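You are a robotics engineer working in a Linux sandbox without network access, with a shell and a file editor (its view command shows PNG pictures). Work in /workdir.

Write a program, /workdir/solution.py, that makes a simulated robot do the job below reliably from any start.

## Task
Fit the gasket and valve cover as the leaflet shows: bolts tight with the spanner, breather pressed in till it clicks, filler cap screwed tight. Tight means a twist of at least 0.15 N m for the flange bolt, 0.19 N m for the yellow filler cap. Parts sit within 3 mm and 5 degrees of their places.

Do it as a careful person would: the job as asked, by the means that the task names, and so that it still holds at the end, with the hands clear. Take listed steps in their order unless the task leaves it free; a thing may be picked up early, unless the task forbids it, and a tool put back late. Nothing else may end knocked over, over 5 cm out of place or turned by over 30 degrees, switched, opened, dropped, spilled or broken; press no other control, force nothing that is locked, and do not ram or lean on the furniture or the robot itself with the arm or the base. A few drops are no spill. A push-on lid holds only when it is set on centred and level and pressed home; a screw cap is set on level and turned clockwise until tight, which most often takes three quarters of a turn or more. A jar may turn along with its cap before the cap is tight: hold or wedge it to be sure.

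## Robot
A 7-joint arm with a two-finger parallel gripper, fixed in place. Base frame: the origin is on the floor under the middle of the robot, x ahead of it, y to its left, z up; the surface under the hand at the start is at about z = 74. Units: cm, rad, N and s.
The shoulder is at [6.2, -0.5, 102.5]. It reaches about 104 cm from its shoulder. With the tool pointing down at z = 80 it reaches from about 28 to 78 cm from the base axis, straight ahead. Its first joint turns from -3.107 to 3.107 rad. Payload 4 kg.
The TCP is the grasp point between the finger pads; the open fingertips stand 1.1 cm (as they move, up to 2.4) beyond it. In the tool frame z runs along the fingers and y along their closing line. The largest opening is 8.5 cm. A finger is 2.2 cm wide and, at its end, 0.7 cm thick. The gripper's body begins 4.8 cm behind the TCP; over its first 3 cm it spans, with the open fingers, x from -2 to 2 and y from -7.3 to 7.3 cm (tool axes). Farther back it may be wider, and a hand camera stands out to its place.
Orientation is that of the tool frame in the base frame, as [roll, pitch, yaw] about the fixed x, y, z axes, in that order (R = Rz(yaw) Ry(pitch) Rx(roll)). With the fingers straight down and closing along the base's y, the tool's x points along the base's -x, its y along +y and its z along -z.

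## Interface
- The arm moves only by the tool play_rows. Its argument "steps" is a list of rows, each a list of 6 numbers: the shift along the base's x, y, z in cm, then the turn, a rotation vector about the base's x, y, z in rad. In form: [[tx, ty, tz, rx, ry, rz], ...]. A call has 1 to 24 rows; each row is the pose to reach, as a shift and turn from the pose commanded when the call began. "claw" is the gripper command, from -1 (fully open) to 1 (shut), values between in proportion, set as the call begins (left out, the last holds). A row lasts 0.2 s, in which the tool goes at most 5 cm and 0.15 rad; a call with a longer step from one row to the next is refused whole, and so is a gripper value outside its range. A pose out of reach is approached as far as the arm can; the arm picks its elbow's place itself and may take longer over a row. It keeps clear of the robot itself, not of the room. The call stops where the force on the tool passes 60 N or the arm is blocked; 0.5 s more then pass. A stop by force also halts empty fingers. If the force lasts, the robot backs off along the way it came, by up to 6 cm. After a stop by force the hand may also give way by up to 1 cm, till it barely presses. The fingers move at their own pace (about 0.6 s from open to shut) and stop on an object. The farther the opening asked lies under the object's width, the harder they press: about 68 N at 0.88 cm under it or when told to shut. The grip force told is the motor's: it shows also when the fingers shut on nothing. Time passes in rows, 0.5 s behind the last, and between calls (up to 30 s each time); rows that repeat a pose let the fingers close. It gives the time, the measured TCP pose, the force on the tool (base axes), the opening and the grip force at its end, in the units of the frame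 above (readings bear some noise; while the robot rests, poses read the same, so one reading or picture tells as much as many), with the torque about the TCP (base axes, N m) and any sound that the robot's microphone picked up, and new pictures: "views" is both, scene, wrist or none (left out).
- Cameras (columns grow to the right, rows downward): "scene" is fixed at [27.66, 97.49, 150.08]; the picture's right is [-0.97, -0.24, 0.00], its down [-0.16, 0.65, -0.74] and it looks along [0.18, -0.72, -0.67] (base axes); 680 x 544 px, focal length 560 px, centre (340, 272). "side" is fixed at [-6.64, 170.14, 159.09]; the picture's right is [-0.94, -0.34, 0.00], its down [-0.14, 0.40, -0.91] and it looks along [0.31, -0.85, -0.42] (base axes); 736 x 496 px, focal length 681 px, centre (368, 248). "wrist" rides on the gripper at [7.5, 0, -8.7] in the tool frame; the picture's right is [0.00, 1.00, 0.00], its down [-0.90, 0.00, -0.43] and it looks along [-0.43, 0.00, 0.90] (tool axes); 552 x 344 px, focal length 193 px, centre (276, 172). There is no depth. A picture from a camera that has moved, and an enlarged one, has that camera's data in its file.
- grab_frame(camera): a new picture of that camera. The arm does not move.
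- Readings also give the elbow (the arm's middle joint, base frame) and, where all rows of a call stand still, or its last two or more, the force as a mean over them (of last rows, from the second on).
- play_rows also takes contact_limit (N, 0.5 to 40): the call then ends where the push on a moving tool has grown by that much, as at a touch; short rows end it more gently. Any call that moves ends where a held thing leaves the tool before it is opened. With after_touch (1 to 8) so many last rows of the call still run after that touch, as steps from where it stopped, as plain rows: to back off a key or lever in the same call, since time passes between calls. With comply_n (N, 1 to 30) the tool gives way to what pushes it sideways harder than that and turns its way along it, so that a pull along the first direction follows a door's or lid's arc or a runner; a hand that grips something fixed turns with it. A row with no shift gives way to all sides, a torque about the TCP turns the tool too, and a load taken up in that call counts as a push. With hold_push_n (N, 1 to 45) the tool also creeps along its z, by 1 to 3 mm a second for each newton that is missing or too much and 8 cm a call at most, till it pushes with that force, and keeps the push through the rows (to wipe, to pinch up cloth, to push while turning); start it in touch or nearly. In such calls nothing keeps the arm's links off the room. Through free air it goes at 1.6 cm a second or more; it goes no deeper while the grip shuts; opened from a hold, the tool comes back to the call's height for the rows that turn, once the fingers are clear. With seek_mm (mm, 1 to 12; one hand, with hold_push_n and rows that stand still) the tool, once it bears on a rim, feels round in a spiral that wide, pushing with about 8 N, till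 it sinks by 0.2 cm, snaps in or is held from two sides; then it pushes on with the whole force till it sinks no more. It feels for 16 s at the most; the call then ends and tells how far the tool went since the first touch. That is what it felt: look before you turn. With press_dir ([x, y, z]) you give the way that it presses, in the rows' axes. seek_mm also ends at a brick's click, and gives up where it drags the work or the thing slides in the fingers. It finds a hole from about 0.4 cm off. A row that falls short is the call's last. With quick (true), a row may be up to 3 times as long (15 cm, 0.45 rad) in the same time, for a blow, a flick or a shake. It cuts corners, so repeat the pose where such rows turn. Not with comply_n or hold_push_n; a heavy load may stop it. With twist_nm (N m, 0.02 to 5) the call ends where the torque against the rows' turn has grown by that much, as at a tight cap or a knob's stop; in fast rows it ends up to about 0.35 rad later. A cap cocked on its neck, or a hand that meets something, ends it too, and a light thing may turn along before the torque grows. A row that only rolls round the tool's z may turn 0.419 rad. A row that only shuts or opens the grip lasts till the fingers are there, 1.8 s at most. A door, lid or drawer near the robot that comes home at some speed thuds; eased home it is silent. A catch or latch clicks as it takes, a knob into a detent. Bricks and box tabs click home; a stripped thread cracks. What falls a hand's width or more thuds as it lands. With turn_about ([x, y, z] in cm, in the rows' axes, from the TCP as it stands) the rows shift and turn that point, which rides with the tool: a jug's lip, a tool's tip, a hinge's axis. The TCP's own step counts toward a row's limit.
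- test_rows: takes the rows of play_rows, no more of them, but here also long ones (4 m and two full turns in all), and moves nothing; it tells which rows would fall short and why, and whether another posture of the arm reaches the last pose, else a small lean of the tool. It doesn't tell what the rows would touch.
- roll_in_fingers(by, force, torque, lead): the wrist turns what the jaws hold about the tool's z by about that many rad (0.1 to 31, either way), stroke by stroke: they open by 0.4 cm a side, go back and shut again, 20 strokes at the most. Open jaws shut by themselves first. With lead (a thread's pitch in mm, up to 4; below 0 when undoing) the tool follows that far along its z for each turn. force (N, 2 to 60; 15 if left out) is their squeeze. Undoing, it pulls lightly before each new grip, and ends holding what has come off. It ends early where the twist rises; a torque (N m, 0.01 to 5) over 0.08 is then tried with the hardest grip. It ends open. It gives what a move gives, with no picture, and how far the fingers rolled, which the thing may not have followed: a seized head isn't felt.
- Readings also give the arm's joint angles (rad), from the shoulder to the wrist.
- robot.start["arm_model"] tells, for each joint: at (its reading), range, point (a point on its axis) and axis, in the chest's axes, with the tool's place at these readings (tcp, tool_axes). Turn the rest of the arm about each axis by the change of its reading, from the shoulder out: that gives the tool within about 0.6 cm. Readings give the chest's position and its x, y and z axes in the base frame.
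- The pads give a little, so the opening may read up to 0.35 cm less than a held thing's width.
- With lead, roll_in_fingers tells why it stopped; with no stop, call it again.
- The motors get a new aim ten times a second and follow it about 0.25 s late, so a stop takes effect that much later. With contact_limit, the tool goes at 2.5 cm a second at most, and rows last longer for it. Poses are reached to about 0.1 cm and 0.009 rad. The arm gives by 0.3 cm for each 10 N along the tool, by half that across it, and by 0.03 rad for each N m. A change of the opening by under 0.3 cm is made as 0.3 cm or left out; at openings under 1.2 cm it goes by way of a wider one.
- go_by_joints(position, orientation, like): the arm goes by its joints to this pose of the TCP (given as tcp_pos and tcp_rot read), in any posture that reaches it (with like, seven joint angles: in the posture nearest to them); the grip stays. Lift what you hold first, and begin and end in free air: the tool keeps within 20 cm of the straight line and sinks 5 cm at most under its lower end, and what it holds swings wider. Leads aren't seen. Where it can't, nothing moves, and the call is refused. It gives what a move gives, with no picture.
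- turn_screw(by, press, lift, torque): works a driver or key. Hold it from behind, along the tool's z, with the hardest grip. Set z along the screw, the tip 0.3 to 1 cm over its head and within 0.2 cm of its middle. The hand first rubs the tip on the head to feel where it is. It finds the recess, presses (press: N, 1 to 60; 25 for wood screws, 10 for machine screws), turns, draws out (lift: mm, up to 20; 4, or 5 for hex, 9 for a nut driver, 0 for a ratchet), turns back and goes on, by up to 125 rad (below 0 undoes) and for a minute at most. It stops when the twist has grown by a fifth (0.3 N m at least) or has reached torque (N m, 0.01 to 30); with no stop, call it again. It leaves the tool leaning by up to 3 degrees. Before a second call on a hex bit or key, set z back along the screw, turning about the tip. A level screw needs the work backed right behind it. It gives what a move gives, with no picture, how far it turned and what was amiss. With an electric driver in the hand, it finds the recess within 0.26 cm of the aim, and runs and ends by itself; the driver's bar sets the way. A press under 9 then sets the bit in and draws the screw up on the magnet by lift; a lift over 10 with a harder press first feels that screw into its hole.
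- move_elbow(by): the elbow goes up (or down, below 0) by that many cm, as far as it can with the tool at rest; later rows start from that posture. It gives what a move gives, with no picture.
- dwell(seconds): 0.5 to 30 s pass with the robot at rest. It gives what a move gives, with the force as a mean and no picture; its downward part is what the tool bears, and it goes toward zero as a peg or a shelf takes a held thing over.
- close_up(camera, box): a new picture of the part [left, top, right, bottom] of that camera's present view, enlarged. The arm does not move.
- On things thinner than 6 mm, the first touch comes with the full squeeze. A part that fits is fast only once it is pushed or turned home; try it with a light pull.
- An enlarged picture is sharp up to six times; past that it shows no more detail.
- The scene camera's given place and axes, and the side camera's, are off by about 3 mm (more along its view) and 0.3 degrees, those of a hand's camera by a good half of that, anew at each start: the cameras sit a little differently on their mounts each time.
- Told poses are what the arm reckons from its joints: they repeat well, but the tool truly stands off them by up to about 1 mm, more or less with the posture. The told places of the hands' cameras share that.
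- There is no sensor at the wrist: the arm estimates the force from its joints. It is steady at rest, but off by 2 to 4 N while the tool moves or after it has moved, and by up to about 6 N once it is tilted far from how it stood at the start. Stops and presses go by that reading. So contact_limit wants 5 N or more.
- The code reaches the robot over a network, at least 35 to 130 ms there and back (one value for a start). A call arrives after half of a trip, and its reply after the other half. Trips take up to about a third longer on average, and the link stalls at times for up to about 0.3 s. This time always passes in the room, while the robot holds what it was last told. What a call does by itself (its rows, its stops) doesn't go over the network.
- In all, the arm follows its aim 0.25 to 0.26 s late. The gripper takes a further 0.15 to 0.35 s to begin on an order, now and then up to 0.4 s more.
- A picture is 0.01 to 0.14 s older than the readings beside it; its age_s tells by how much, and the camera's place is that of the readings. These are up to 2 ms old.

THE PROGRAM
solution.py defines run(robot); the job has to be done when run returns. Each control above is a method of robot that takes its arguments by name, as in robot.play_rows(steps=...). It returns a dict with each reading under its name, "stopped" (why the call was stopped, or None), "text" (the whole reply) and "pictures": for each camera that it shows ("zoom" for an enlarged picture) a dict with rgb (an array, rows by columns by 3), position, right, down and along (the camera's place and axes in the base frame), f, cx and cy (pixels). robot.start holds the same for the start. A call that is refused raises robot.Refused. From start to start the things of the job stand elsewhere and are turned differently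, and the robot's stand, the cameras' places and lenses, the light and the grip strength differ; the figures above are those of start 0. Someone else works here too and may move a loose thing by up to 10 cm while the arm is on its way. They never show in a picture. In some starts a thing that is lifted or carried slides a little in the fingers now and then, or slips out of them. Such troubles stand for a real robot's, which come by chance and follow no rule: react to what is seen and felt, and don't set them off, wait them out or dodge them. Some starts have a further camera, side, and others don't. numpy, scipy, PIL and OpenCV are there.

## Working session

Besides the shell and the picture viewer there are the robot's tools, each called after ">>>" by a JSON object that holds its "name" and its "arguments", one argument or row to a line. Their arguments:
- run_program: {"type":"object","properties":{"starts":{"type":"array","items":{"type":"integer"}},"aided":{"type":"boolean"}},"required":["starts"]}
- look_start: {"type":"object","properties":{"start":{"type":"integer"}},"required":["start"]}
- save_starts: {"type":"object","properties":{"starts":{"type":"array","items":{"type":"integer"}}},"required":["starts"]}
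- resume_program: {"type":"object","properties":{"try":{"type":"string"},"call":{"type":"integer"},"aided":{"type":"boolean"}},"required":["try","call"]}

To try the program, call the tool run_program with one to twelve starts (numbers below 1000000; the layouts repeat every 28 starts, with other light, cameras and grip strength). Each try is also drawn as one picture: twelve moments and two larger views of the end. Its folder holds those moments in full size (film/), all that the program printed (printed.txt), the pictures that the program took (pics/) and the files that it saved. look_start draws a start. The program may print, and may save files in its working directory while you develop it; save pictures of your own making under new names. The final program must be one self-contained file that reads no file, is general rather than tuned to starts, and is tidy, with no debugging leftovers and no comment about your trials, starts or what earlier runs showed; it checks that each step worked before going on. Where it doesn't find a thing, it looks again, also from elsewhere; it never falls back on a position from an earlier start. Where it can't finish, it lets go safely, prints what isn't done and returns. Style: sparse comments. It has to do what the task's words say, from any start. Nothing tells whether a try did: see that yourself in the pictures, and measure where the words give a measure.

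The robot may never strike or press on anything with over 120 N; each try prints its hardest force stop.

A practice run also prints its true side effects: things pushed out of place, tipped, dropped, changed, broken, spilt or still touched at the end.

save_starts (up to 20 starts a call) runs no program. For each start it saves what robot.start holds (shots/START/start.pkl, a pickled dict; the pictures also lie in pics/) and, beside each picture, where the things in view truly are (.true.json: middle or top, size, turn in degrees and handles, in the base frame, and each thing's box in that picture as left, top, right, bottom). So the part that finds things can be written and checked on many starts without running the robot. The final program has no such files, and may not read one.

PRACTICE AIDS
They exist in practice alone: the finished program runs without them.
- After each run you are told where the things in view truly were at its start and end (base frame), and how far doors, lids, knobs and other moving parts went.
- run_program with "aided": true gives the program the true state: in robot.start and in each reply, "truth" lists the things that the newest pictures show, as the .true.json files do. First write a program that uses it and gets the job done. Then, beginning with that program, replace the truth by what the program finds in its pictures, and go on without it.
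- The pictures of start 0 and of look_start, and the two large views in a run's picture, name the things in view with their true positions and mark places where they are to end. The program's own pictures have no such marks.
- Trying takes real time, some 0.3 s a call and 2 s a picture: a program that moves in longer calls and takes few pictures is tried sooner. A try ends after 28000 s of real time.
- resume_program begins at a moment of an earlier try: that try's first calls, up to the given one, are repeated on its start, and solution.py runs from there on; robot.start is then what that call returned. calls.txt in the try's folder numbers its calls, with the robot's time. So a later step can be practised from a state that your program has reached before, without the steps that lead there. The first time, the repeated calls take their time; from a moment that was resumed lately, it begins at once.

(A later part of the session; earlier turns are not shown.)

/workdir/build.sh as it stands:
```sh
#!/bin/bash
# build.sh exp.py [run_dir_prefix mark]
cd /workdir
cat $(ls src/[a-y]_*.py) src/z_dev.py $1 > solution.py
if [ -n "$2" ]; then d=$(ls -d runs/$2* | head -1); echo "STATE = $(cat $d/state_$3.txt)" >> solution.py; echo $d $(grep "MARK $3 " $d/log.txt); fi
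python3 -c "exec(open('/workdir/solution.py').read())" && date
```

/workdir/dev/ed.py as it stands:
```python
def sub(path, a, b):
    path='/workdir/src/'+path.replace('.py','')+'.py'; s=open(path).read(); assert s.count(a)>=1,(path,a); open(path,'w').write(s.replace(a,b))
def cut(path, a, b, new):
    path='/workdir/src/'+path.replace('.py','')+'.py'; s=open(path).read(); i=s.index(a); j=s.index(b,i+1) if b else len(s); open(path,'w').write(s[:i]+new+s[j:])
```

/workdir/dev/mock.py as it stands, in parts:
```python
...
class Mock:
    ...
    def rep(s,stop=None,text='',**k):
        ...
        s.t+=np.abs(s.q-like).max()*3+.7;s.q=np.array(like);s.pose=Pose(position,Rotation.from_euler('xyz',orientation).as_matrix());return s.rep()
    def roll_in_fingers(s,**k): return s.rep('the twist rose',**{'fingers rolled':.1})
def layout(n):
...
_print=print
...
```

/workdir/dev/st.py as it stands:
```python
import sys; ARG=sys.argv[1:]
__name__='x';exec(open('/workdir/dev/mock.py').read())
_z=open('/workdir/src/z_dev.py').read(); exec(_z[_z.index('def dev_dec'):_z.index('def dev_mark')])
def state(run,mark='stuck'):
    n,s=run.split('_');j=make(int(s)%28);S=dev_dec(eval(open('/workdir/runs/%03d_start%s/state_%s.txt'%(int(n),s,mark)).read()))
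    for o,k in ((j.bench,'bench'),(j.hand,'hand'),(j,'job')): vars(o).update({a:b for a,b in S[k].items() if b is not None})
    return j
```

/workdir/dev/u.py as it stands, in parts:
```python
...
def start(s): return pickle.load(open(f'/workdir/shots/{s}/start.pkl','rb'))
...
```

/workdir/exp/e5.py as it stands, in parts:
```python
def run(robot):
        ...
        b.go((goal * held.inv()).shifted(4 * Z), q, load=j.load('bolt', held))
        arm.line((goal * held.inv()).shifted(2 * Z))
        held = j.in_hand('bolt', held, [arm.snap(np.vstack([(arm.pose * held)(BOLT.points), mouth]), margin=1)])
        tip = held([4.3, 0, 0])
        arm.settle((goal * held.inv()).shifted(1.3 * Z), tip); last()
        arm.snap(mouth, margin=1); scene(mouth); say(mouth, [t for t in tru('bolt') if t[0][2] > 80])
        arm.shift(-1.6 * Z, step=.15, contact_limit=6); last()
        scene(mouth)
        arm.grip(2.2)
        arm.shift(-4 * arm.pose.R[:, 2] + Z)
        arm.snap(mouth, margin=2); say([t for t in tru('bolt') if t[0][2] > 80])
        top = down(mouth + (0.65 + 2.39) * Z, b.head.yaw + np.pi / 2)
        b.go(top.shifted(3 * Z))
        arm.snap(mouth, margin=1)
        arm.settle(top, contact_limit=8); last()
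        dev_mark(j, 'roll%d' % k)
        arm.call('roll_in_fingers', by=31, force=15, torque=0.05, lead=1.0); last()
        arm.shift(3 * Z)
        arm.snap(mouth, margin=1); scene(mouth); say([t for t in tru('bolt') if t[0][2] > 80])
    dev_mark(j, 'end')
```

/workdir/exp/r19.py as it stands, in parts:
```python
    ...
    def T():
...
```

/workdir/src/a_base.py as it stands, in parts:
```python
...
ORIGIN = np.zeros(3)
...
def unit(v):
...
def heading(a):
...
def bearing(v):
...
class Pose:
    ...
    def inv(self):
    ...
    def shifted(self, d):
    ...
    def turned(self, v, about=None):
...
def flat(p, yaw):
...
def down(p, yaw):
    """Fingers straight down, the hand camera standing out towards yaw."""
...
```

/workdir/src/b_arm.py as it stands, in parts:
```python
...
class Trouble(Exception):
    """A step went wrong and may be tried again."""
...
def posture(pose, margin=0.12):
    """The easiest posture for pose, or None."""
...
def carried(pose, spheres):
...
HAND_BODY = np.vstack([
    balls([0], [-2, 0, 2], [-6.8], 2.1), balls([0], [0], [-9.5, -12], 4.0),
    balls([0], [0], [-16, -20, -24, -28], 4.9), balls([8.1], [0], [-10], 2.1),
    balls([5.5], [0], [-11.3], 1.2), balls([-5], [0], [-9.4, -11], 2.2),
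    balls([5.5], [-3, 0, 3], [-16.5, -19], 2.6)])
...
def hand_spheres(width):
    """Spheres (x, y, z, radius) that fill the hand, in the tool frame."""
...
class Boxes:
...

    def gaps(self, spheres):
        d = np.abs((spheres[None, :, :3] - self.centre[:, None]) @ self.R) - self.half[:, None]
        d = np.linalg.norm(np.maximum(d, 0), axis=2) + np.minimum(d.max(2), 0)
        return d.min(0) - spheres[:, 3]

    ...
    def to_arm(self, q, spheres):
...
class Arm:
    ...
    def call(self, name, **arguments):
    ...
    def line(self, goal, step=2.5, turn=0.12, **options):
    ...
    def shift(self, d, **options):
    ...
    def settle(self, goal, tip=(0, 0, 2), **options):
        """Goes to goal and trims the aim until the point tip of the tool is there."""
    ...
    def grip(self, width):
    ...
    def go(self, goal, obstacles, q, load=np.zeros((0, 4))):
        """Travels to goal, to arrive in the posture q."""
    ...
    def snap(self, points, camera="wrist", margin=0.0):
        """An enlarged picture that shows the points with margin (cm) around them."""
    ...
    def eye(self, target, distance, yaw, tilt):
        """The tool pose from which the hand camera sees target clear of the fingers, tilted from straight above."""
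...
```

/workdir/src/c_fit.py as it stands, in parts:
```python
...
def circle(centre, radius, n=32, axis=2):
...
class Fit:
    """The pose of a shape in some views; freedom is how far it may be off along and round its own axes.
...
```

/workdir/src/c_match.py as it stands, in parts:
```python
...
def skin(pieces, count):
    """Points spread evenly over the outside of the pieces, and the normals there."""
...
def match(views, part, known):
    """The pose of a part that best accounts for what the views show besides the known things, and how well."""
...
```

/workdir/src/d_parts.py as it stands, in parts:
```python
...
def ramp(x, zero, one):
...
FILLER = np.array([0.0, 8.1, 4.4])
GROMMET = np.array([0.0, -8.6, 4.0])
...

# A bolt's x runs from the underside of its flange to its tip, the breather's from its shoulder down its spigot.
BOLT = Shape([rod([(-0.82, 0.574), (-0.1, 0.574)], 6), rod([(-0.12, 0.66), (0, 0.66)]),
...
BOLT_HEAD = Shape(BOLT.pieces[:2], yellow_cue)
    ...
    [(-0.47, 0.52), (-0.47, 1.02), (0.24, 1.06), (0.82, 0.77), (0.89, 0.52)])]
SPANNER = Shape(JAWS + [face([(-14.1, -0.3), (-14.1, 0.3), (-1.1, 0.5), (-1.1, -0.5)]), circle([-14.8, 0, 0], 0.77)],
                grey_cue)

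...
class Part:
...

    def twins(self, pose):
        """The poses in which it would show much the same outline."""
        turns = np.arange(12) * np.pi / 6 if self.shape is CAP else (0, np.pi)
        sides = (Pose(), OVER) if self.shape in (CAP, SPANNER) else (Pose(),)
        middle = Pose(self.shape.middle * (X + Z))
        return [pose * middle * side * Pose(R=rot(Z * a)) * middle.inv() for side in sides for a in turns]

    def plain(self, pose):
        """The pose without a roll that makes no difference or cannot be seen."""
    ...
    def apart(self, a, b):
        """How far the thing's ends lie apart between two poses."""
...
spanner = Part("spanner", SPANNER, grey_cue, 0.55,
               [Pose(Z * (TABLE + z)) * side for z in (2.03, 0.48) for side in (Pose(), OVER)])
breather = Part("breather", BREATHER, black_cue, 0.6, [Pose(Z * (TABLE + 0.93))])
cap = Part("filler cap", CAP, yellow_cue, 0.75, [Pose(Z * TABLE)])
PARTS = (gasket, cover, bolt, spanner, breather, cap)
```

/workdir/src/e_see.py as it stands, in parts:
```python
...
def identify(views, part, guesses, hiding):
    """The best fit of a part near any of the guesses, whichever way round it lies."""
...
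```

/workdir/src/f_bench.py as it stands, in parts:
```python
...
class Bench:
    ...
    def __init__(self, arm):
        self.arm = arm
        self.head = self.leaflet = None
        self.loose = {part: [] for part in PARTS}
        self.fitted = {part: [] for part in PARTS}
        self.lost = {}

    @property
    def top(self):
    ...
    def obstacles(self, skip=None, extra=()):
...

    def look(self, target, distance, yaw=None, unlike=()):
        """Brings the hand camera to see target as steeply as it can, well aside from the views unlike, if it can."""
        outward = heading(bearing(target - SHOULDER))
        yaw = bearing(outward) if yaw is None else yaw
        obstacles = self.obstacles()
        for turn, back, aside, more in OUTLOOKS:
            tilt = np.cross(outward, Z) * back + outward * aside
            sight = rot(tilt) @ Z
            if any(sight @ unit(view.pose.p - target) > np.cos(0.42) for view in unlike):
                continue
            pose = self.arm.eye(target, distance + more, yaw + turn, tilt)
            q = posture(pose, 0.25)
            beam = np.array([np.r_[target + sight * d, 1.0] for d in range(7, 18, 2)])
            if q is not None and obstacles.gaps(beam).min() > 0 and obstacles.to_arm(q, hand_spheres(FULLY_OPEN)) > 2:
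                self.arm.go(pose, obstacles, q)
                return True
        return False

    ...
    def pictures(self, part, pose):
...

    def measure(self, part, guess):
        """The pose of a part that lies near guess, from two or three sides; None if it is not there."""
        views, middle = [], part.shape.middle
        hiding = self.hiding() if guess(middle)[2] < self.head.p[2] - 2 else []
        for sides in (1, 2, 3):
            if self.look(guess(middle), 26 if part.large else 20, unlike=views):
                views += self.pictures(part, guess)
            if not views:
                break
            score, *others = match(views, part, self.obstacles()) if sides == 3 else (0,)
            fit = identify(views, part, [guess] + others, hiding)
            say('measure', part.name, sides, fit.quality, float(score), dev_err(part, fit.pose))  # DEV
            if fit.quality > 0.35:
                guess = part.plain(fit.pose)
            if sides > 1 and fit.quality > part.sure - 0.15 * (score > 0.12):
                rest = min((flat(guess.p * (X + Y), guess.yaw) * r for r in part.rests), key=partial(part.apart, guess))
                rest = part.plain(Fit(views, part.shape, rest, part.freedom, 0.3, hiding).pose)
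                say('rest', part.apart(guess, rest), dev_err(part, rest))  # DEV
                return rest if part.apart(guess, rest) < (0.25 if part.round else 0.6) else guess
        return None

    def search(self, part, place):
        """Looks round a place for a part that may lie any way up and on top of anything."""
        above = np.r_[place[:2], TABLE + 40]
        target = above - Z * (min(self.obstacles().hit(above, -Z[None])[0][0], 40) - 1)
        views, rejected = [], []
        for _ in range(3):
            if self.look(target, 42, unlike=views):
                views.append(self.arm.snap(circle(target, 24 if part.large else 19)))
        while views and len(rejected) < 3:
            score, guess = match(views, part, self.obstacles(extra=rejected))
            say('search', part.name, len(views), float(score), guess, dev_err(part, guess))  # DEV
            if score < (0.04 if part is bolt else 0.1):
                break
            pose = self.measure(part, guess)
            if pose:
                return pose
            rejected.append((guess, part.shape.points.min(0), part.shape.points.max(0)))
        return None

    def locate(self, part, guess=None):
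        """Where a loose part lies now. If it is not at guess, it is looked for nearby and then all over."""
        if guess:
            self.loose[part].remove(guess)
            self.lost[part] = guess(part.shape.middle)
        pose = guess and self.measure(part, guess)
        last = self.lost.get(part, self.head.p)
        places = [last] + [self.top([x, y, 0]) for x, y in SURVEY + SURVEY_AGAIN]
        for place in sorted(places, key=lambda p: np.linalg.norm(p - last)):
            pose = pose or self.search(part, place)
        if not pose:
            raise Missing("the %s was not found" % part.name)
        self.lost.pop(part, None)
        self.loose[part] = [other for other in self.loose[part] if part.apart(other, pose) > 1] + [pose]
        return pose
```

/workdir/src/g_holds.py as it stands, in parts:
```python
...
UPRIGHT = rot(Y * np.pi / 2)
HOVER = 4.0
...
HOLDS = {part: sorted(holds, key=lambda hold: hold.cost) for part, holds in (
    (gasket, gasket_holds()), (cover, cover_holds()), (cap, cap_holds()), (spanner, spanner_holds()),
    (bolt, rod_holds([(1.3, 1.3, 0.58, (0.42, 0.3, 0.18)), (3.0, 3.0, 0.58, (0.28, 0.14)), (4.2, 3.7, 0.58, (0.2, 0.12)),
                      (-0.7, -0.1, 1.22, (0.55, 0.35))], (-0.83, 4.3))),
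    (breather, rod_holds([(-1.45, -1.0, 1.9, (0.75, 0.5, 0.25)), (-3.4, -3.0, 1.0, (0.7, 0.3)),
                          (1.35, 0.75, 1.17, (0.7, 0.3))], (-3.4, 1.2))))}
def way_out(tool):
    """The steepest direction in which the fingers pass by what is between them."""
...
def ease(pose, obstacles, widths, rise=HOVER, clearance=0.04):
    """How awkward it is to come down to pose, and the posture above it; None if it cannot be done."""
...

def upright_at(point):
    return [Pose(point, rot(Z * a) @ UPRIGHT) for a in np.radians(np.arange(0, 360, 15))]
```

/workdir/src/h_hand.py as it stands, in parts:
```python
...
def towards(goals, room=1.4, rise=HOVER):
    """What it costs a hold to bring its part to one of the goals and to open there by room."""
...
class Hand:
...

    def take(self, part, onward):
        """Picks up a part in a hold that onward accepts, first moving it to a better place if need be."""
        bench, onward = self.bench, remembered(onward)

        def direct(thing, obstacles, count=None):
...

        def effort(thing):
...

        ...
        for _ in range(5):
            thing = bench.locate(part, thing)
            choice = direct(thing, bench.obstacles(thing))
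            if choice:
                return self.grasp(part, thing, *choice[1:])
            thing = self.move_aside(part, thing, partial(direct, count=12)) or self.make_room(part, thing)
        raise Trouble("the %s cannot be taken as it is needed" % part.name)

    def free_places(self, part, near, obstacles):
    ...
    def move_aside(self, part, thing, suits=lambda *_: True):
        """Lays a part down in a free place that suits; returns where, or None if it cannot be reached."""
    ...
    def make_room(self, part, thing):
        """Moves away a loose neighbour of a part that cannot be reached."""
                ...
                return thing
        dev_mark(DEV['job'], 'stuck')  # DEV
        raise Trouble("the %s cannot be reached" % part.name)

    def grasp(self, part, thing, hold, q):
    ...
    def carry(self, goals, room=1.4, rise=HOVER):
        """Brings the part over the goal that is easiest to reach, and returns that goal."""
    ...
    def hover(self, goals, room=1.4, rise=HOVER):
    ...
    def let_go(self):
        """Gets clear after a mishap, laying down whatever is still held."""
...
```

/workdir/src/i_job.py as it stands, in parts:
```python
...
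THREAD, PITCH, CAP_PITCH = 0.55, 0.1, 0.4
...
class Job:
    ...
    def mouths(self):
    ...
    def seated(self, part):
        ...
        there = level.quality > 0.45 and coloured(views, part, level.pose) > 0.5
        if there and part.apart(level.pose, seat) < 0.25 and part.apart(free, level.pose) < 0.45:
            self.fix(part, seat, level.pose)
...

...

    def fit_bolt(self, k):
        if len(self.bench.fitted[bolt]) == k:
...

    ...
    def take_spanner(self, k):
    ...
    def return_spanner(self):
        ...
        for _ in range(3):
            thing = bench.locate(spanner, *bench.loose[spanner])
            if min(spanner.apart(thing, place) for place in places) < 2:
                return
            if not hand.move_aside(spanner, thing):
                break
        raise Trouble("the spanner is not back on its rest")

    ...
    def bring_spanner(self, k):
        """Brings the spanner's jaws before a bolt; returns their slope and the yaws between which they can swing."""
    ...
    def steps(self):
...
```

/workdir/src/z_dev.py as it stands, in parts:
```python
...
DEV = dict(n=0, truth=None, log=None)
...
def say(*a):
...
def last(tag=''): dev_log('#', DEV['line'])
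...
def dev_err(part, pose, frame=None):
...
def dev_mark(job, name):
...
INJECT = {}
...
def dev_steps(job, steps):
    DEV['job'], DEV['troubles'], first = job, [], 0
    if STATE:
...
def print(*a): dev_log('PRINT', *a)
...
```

```bash
cd /workdir && python3 - <<'E'
import sys;sys.path.insert(0,'dev')
from ed import *
sub('d_parts','''circle([-14.8, 0, 0], 0.77)],
                grey_cue)''','''circle([-14.8, 0, 0], 0.77)],
                steel_cue)''')
sub('f_bench','''    def look(self, target, distance, yaw=None, unlike=()):
        """Brings the hand camera to see target as steeply as it can, well aside from the views unlike, if it can."""
''','''    def look(self, target, distance, yaw=None, unlike=(), axis=ORIGIN):
        """Brings the hand camera to see target steeply, but well aside from the views unlike round axis, if it can."""
        across = np.eye(3) - np.outer(axis, axis)
''')
sub('f_bench','''if any(sight @ unit(view.pose.p - target) > np.cos(0.42) for view in unlike):''','''if any(unit(across @ sight) @ unit(across @ (view.pose.p - target)) > np.cos(0.42) for view in unlike):''')
cut('f_bench','    def measure(','    def search(','''    def measure(self, part, guess):
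        """The pose of a part that lies near guess, from two or three sides; None if it is not there."""
        views, middle, slim = [], part.shape.middle, part.breadth < 3
        hiding = self.hiding() if guess(middle)[2] < self.head.p[2] - 2 else []
        for sides in (1, 2, 3):
            look = partial(self.look, guess(middle), 26 if part.large else 20, unlike=views)
            if look(axis=guess.R[:, 0] * slim) or look():
                views += self.pictures(part, guess)
            if not views:
                break
            score, other = match(views, part, self.obstacles()) if sides == 3 else (0, None)
            fit = identify(views, part, [guess, other] if score > 0.05 else [guess], hiding)
            say('measure', part.name, sides, fit.quality, float(score), dev_err(part, fit.pose))  # DEV
            if fit.quality > 0.35:
                guess = part.plain(fit.pose)
            if sides > 1 and fit.quality > part.sure - 0.15 * (score > 0.12):
                return self.at_rest(part, guess, views, hiding)
        return None

    def at_rest(self, part, pose, views, hiding):
        """The usual way of lying that is nearest to pose, unless the part seems to be propped on something."""
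        rest = min((flat(pose.p * (X + Y), pose.yaw) * r for r in part.rests), key=partial(part.apart, pose))
        rest = part.plain(Fit(views, part.shape, rest, part.freedom, 0.3, hiding).pose)
        propped = part.large or self.obstacles().gaps(carried(rest, part.specks)).min() < -0.2
        say('rest', part.apart(pose, rest), propped, dev_err(part, rest))  # DEV
        return rest if part.apart(pose, rest) < (0.25 if part.round else 0.6) + 0.4 * (not propped) else pose

''')
sub('f_bench','''            rejected.append((guess, part.shape.points.min(0), part.shape.points.max(0)))
''','''            rejected.append((guess, part.shape.points.min(0), part.shape.points.max(0)))
            self.doubtful.append((score - 0.002 * np.linalg.norm(guess.p - self.lost.get(part, place)), guess))
''')
sub('f_bench','''        self.lost = {}
''','''        self.lost, self.doubtful = {}, []
''')
sub('f_bench','''        pose = guess and self.measure(part, guess)
''','''        pose, self.doubtful = guess and self.measure(part, guess), []
''')
sub('d_parts','''120)

    def twins''','''120)
        self.specks = np.column_stack([self.skin, np.zeros(len(self.skin))])

    def twins''')
sub('i_job','part.apart(free, level.pose) < 0.45','part.apart(free, level.pose) < 0.9')
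cut('i_job','''        arm.grip(2.2)
        for _ in range(8 if''','    def fit_bolt','''        arm.grip(2.2)
        for _ in range(16 if upright else 60):
            twist = dict(torque=0.06, by=10.4 if upright else 1.05) if stops < 2 else dict(by=1.05)
            stop = arm.call("roll_in_fingers", force=7, lead=10 * PITCH, **twist)
            rolled = arm.reply["fingers rolled"]
            say('rolled', rolled, bool(stop))  # DEV
            sunk = min(rolled / (2 * np.pi) * PITCH, bolts[k].p[2] - mouth[2])
            bolts[k], pose = bolts[k].shifted(-sunk * Z), pose.shifted(-sunk * Z)
            stops = stops + 1 if stop and rolled < 0.7 else int(bool(stop))
            if stops >= 2:
                arm.shift(2 * Z, contact_limit=25)
                if self.bolt_down(k):
                    bolts[k] = Pose(mouth, UPRIGHT)
                    return
            arm.settle(down(pose.p, arm.pose.yaw) if upright else pose, turn=0.14, contact_limit=25)
        raise Trouble("the bolt does not run down")

    def bolt_down(self, k):
        """Whether a bolt's flange is on its boss, by the turns it has made or else by its looks."""
        guess, boss = self.bench.fitted[bolt][k], self.mouths[k][2]
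        if guess.p[2] < boss + 0.1:
            return True
        fit = Fit([self.arm.snap(guess.p, margin=2)], BOLT_HEAD, guess, (0.5, 0.06, 0.06, 0.4, 0, 0), 0.5)
        say('down?', guess.p[2] - boss, fit.pose.p[2] - boss, fit.quality)  # DEV
        return fit.pose.p[2] - boss < 0.4 * (guess.p[2] - boss)

''')
E
grep -h -E '^# down' runs/02[467]*/log.txt | awk '{print $5}' | sort | uniq -c
```

```text
     21 0.01]
     65 0.02]
     17 0.03]
      1 0.55]
```

```bash
cd /workdir && python3 - <<'E'
import sys;sys.path.insert(0,'dev')
from ed import *
sub('b_arm','''    def gaps(self, spheres):
''','''    def gaps(self, spheres, first=0):
''')
sub('b_arm','return d.min(0) - spheres[:, 3]','return d[first:].min(0) - spheres[:, 3]')
sub('g_holds','''def upright_at(point):''','''def touches(points):
    """Tool poses that rest the shut fingertips on any of the points, the most upright first."""
    tilts = [ORIGIN] + [lean * heading(k * np.pi / 4) for lean in (0.2, 0.45, 0.75) for k in range(8)]
    for tilt, point, k in product(tilts, points, range(12)):
        pose = down(ORIGIN, bearing(point) + k * np.pi / 6).turned(tilt)
        tips = pose(hand_spheres(0)[:, :3]) - 0.33 * Z
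        yield pose.shifted(point - tips[tips[:, 2] < tips[:, 2].min() + 0.1].mean(0))


def upright_at(point):''')
sub('h_hand','''            thing = bench.locate(part, thing)
            choice = direct(thing, bench.obstacles(thing))
            if choice:
                return self.grasp(part, thing, *choice[1:])
            thing = self.move_aside(part, thing, partial(direct, count=12)) or self.make_room(part, thing)
''','''            thing = self.locate(part, thing)
            choice = direct(thing, bench.obstacles(thing))
            if choice:
                return self.grasp(part, thing, *choice[1:])
            thing = (self.move_aside(part, thing, partial(direct, count=12)) or self.make_room(part, thing)
                     or self.drag(part, thing))
''')
sub('h_hand','''    def take(self, part, onward):''','''    def locate(self, part, guess=None):
        """Where a loose part lies, after a nudge if it lies so that it could not be made out or gripped."""
        bench = self.bench
        try:
            thing = bench.locate(part, guess)
        except Missing:
            score, thing = max(bench.doubtful, key=lambda doubt: doubt[0], default=(0, None))
            if score < 0.08:
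                raise
            bench.loose[part].append(thing)
        else:
            if len(self.blocked) < 3:
                return thing
        return bench.locate(part, self.drag(part, thing))

    def take(self, part, onward):''')
sub('h_hand','''        dev_mark(DEV['job'], 'stuck')  # DEV
        raise Trouble("the %s cannot be reached" % part.name)
''','''        return None

    def drags(self, part, thing):
        """The ways to draw a part towards open bench, best first, as (shift, tool pose, posture above it)."""
        obstacles, middle = self.bench.obstacles(thing), thing(part.shape.middle)
        outwards = unit(next(self.free_places(part, middle, obstacles)).p - middle)

        def room(shift):
            return obstacles.gaps(carried(thing.shifted(shift), part.specks), first=1)

        def merit(shift):
            near_edge = max(-21 - self.bench.top.inv()(middle + shift)[0], 0)
            return np.minimum(room(shift), 6).mean() + 0.4 * shift @ outwards - 3 * near_edge

        spots = thing(part.skin[part.normals @ thing.R[2] > 0.8])
        spots = spots[np.linalg.norm(spots - middle, axis=1).argsort()][::len(spots) // 4 + 1]
        for shift in sorted((5 * heading(k * np.pi / 12) for k in range(24)), key=merit, reverse=True):
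            if min(room(t * shift).min() for t in np.linspace(0, 1, 9)) > min(room(ORIGIN).min(), 0) - 0.15:
                for pose in touches(spots - 0.1 * shift * part.round):
                    way = ease(pose, obstacles, (0,), clearance=-0.2)
                    if way and all(ease(pose.shifted(t * shift), obstacles, (0,), clearance=-0.2) for t in (0.3, 0.7, 1)):
                        yield shift, pose, way[1]

    def drag(self, part, thing):
        """Slides a part along under the shut fingertips; returns where to."""
        arm, loose = self.arm, self.bench.loose[part]
        dev_mark(DEV['job'], 'stuck')  # DEV
        shift, pose, q = next(self.drags(part, thing), (None,) * 3)
        if not pose:
            raise Trouble("the %s cannot be reached" % part.name)
        say('rake', part.name, shift, pose.R[:, 2])  # DEV
        arm.grip(0)
        self.bench.go(pose.shifted(HOVER * way_out(pose)), q)
        arm.line(pose.shifted(0.7 * Z), contact_limit=10)
        arm.shift(-1.7 * Z, step=0.15, contact_limit=6)
        last()  # DEV
        arm.shift(shift, step=0.22, hold_push_n=8, press_dir=[0, 0, -1], contact_limit=25)
        last()  # DEV
        arm.shift(HOVER * way_out(pose), contact_limit=25)
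        arm.grip(3)
        loose.remove(thing)
        loose.append(thing.shifted(shift))
        self.blocked = []
        return loose[-1]
''')
sub('i_job','''            thing = bench.locate(spanner, *bench.loose[spanner])
            if min(spanner.apart(thing, place) for place in places) < 2:
                return
            if not hand.move_aside(spanner, thing):
                break
''','''            thing = hand.locate(spanner, *bench.loose[spanner])
            if min(spanner.apart(thing, place) for place in places) < 2:
                return
            if not hand.move_aside(spanner, thing):
                hand.drag(spanner, thing)
''')
E
cat > /tmp/a.py <<'E'
exec(open('/workdir/dev/st.py').read())
for r,part in (('27_4',bolt),('27_42',bolt),('27_28',spanner),('27_44',spanner),('27_9',spanner)):
    j=state(r,{'27_44':'9r','27_9':'12r'}.get(r,'stuck'));b=j.bench
    if r=='27_44': b.loose[part]=[flat([60.25,4.77,85.8],np.arctan2(.989,.147))]
    if r=='27_9': b.loose[part]=[flat([60.64,-16.13,75.29],np.radians(-68.8))]
    t=b.loose[part][-1];T=b.top.inv();t0=time.time()
    d=next(j.hand.drags(part,t),None);ob=b.obstacles(t)
    _print(r,(T*t).p,d and (T.R@d[0],t.inv()(d[1](2.3*Z)),T.R@d[1].R[:,2],T.R@d[1].R[:,0],d[2]),round(time.time()-t0,1),sum(bool(ease(t*h.tool,ob,(h.width,h.gape),clearance=-.12)) for h in HOLDS[part]))
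E
python3 /tmp/a.py
```

```text
27_4 [-10.185  -1.415   0.549] (array([-2.506,  4.326,  0.   ]), array([1.69 , 0.308, 0.488]), array([ 0.141, -0.14 , -0.98 ]), array([-0.786, -0.617, -0.025]), array([ 0.528,  0.633,  0.35 ,  1.907, -0.064,  0.529, -2.679])) 0.4 0
27_42 [13.03   5.089  0.662] None 8.7 0
27_28 [18.237 -4.172  0.48 ] (array([-2.502, -4.329,  0.   ]), array([ 0.085, -0.667,  0.65 ]), array([ 0.482,  0.482, -0.732]), array([0.607, 0.418, 0.676]), array([-0.095,  1.023,  0.   ,  1.276, -1.116,  0.625,  1.62 ])) 5.4 0
27_44 [ 3.354 -0.206 11.8  ] (array([-0.005, -5.   ,  0.   ]), array([-7.101, -0.205,  0.056]), array([ 0.,  0., -1.]), array([ 0.999, -0.039,  0.   ]), array([-0.045,  0.635,  0.   ,  1.371,  0.   ,  1.136,  0.007])) 0.0 30
27_9 [-11.262 -31.126   1.29 ] (array([ 2.503, -4.328,  0.   ]), array([-7.101, -0.205,  0.056]), array([ 0.,  0., -1.]), array([ 0.987, -0.163,  0.   ]), array([-0.185,  0.757,  0.   ,  1.523,  0.   ,  0.862,  0.021])) 0.1 157
```

```bash
cd /workdir && cat > /tmp/a.py <<'E'
exec(open('/workdir/dev/st.py').read())
j=state('27_42');b=j.bench;part=bolt;t=b.loose[part][-1];T=b.top.inv();ob=b.obstacles(t)
spots=t(part.skin[part.normals@t.R[2]>.8]);spots=spots[np.linalg.norm(spots-t(part.shape.middle),axis=1).argsort()][::len(spots)//4+1];_print(t.inv()(spots))
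S=hand_spheres(0);G=[]
for p in touches(spots):
    g=ob.gaps(carried(p,S))-0.6*ramp(S[:,2],0,-7);q=posture(p);G.append((g.min(),S[g.argmin()],T.R@p.R[:,2],T.R@p.R[:,0],q is not None and ob.to_arm(q,HAND_BODY),bool(ease(p,ob,(0,),clearance=-.2))))
for g in sorted(G,key=lambda g:-g[0])[:12]: _print(*g)
_print(sum(g[-1] for g in G))
E
python3 /tmp/a.py
```

```text
[[ 1.736 -0.06   0.273]
 [ 0.966 -0.136  0.243]
 [ 0.092 -0.104  0.26 ]
 [ 4.157 -0.072  0.269]]
0.2915187676420655 [  8.1   0.  -10.    2.1] [-0.141  0.14  -0.98 ] [-0.919  0.351  0.182] False False
0.24615123374922987 [-1.   5.5 -6.4  1.1] [-0.002  0.435 -0.9  ] [-0.654  0.68   0.33 ] 1.39518953950363 False
-0.01167102267268405 [-1.   5.5 -6.4  1.1] [-0.001  0.199 -0.98 ] [-0.647  0.747  0.152] 0.7978851203267663 True
-0.03067080536122313 [-5.   0.  -9.4  2.2] [-0.002  0.435 -0.9  ] [ 0.654 -0.68  -0.33 ] 0.5693291946387804 False
-0.06071034786438412 [-1.  -5.5 -6.4  1.1] [-0.002  0.435 -0.9  ] [-0.647  0.686  0.333] 1.378768775736955 False
-0.06071034786438412 [ 1.   5.5 -6.4  1.1] [-0.002  0.435 -0.9  ] [ 0.647 -0.686 -0.333] 0.8814057785172573 False
-0.09641390928263427 [ 1.  -5.5 -6.4  1.1] [-0.002  0.435 -0.9  ] [ 0.662 -0.674 -0.327] 0.55049351581747 False
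-0.09641390928264493 [-1.   5.5 -6.4  1.1] [-0.002  0.435 -0.9  ] [-0.662  0.674  0.327] 1.4658695892448859 True
-0.142136837500911 [-1.  -5.5 -6.4  1.1] [-0.001  0.199 -0.98 ] [0.364 0.913 0.185] 0.5861407246571035 False
-0.17978471008822006 [-1.   5.5 -6.4  1.1] [-0.002  0.435 -0.9  ] [-0.179  0.886  0.428] 2.0232931716463236 True
-0.1797847100882236 [ 1.  -5.5 -6.4  1.1] [-0.002  0.435 -0.9  ] [ 0.179 -0.886 -0.428] 2.0232931716463067 True
-0.25453283873073074 [-1.   5.5 -6.4  1.1] [-0.001  0.199 -0.98 ] [ 0.931 -0.356 -0.073] 0.4392465600139164 False
4
```

```bash
cd /workdir && python3 - <<'E'
import sys;sys.path.insert(0,'dev')
from ed import *
cut('h_hand','''        for shift in sorted((5 * heading''','    def drag(','''        starts = list(islice((pose for pose in touches(spots) if ease(pose, obstacles, (0,), clearance=-0.3)), 30))
        for shift in sorted((d * heading(k * np.pi / 12) for d in (5, 2.5) for k in range(24)), key=merit, reverse=True):
            if min(room(t * shift).min() for t in np.linspace(0, 1, 9)) > min(room(ORIGIN).min(), 0) - 0.15:
                for pose in (start.shifted(-0.5 * unit(shift) * part.round) for start in starts):
                    ways = [ease(pose.shifted(t * shift), obstacles, (0,), clearance=-0.5) for t in (0, 0.5, 1)]
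                    if all(ways):
                        yield shift, pose, ways[0][1]

''')
E
cat > /tmp/a.py <<'E'
exec(open('/workdir/dev/st.py').read())
for r,part in (('27_4',bolt),('27_42',bolt),('27_28',spanner)):
    j=state(r);b=j.bench
    t=b.loose[part][-1];T=b.top.inv();t0=time.time()
    d=next(j.hand.drags(part,t),None);ob=b.obstacles(t)
    _print(r,(T*t).p,d and (T.R@d[0],t.inv()(d[1](2.3*Z)),T.R@d[1].R[:,2],T.R@d[1].R[:,0]),round(time.time()-t0,1))
E
python3 /tmp/a.py; grep -h '^MARK' runs/027_start{28,42}/log.txt | cut -c1-40 | tr '\n' ';'; cat dev/mk.sh
```

```text
27_4 [-10.185  -1.415   0.549] (array([-2.506,  4.326,  0.   ]), array([1.688, 0.311, 0.488]), array([ 0.141, -0.14 , -0.98 ]), array([-0.781, -0.624, -0.023])) 0.6
27_42 [13.03   5.089  0.662] (array([-1.258,  2.16 ,  0.   ]), array([-0.334, -0.215,  0.653]), array([-0.002,  0.435, -0.9  ]), array([-0.662,  0.674,  0.327])) 1.8
27_28 [18.237 -4.172  0.48 ] (array([-2.498,  4.331,  0.   ]), array([-1.124, -0.748,  0.436]), array([ 0.307, -0.308, -0.9  ]), array([-0.071,  0.936, -0.344])) 1.3
MARK 0 0 find the cylinder head cpu 1;MARK 1 21 find the parts cpu 2;MARK 2 30 lay the gasket cpu 28;MARK 3 63 lay the cover cpu 30;MARK 4 98 put in bolt 1 cpu 33;MARK 5 149 put in bolt 2 cpu 35;MARK 5r 168 put in bolt 2 cpu 36;MARK 6 219 put in bolt 3 cpu 40;MARK 7 270 put in bolt 4 cpu 42;MARK 8 314 tighten bolt 1 cpu 45;MARK 9 374 tighten bolt 2 cpu 50;MARK 9r 379 tighten bolt 2 cpu 50;MARK stuck 404 tighten bolt 2 cpu 64;MARK 9rr 405 tighten bolt 2 cpu 64;MARK stuck 409 tighten bolt 2 cpu 71;MARK 9rrr 410 tighten bolt 2 cpu 71;MARK stuck 415 tighten bolt 2 cpu 78;MARK 9rrrr 416 tighten bolt 2 cpu 78;MARK stuck 421 tighten bolt 2 cpu 84;MARK 9rrrrr 422 tighten bolt 2 cpu 84;MARK stuck 430 tighten bolt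 2 cpu 94;MARK 9rrrrrr 431 tighten bolt 2 cpu 94;MARK stuck 436 tighten bolt 2 cpu 100;MARK 9rrrrrrr 437 tighten bolt 2 cpu 100;MARK stuck 442 tighten bolt 2 cpu 107;MARK 0 0 find the cylinder head cpu 1;MARK 1 23 find the parts cpu 2;MARK 2 33 lay the gasket cpu 28;MARK 3 68 lay the cover cpu 30;MARK 4 106 put in bolt 1 cpu 32;MARK 4r 123 put in bolt 1 cpu 34;MARK 5 181 put in bolt 2 cpu 39;MARK 5r 200 put in bolt 2 cpu 42;MARK stuck 219 put in bolt 2 cpu 55;MARK 5rr 220 put in bolt 2 cpu 55;MARK 6 264 put in bolt 3 cpu 59;MARK 7 331 put in bolt 4 cpu 65;MARK stuck 337 put in bolt 4 cpu 74;MARK 7r 338 put in bolt 4 cpu 74;MARK stuck 344 put in bolt 4 cpu 83;MARK 7rr 345 put in bolt 4 cpu 83;MARK stuck 351 put in bolt 4 cpu 91;MARK 7rrr 352 put in bolt 4 cpu 91;MARK stuck 358 put in bolt 4 cpu 100;MARK 7rrrr 359 put in bolt 4 cpu 100;MARK stuck 365 put in bolt 4 cpu 108;MARK 7rrrrr 366 put in bolt 4 cpu 108;MARK stuck 372 put in bolt 4 cpu 116;MARK 7rrrrrr 373 put in bolt 4 cpu 116;MARK stuck 379 put in bolt 4 cpu 123;MARK 7rrrrrrr 380 put in bolt 4 cpu 123;MARK stuck 386 put in bolt 4 cpu 130;#!/bin/bash
export OMP_NUM_THREADS=1 OPENBLAS_NUM_THREADS=1
L=${@:-$(seq 0 27)}
echo $L | tr ' ' '\n' | xargs -P2 -n1 python3 /workdir/dev/mock.py 2>&1 | sort -n -s -k1,1 | cut -c1-260 | head -40
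```

```bash
cd /workdir && cat > exp/drill.py <<'E'
_steps = dev_steps
PLAN = (('spanner', 7), ('bolt', 6), ('breather', 2), ('filler cap', 2))
def dev_steps(job, steps):
    hand, rng, done = job.hand, DEV['rng'], {}
    def goals(part, k):
        top = job.bench.fitted[cover][0]
        if part is bolt: return upright_at(job.mouths[k] + 3 * Z)
        if part is breather: return upright_at(top(GROMMET))
        return [flat(top(FILLER - 0.2 * Z), yaw) for yaw in np.arange(12) * np.pi / 6]
    def drill(part, i):
        st = dict(dropped=False, k=int(rng.integers(4)))
        def step():
            if done.get(part, 0) < i: return
            if hand.part and hand.part is not part: hand.let_go()
            if not hand.part: job.take_spanner(st['k']) if part is spanner else hand.take(part, towards(goals(part, st['k']), 2.0))
            while not st['dropped']:
                INJECT[part.name] = 0.6
                try: job.bring_spanner(st['k']) if part is spanner else hand.carry(goals(part, st['k']), 2.0, 3.0)
                finally: st['dropped'], INJECT[part.name] = INJECT[part.name] == 0, 0
                job.arm.shift(2 * Z); st['k'] = (st['k'] + 1) % 4
                if part in (cap, breather): hand.hover([hand.origin])
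            done[part] = i + 1
        return 'drill %s (spanner)' % part.name, step
    DEV['done'] = done
    return _steps(job, steps[:4] + [drill(p, i) for name, n in PLAN for p in PARTS if p.name == name for i in range(n)])
def dev_end(undone):
    from itertools import groupby
    builtins.print({p.name[:3]: n for p, n in DEV['done'].items()}, '; '.join('%s x%d' % (k.replace('the ', ''), len(list(g))) for k, g in groupby(t for t in DEV['troubles'] if 'slipped' not in t)))
E
timeout 500 dev/mk.sh 0 3 9 15 19 22; ./build.sh exp/drill.py
```

```text
0 FAIL calls 108 sim 167 cpu 2 TROUBLE put in bolt 1: the bolt does not run down
3 FAIL calls 133 sim 199 cpu 15 aside cover 24 True [ 1.61 28.12  0.  ] | slow lay the cover 12 | TROUBLE put in bolt 1: the bolt does not run down
9 FAIL calls 121 sim 178 cpu 3 TROUBLE put in bolt 1: the bolt does not run down
15 FAIL calls 115 sim 172 cpu 2 TROUBLE put in bolt 1: the bolt does not run down
19 FAIL calls 116 sim 164 cpu 3 TROUBLE put in bolt 1: the bolt does not run down
22 FAIL calls 119 sim 182 cpu 3 TROUBLE put in bolt 1: the bolt does not run down
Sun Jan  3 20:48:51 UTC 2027
```

```bash
cd /workdir && python3 - <<'E'
s=open('dev/mock.py').read()
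s=s.replace("""def roll_in_fingers(s,**k): return s.rep('the twist rose',**{'fingers rolled':.1})""","""def roll_in_fingers(s,by,**k):
        f=sys._getframe(2).f_locals;left=max((f['bolts'][f['k']].p[2]-f['mouth'][2]-.02)*62.8,0)
        return s.rep('the twist rose' if left<by else None,**{'fingers rolled':min(left,by)})""")
open('dev/mock.py','w').write(s)
E
timeout 500 dev/mk.sh 0 3 9 15 19 22; ./build.sh exp/drill.py
```

```text
0 ok calls 343 sim 542 cpu 14 
3 ok calls 455 sim 663 cpu 39 aside cover 24 True [ 1.61 28.12  0.  ] | slow lay the cover 12 | aside bolt 24 True [-10.61   3.07   0.66]
9 ok calls 495 sim 660 cpu 27 aside bolt 24 True [-18.77  23.31   0.66] | aside bolt 24 True [-10.49  12.12   0.66]
15 ok calls 413 sim 593 cpu 24 aside bolt 24 True [-15.1  -10.09   0.66]
19 ok calls 485 sim 627 cpu 25 aside bolt 24 True [-10.68  -3.26   0.66]
22 ok calls 467 sim 622 cpu 25 
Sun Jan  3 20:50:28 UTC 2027
```

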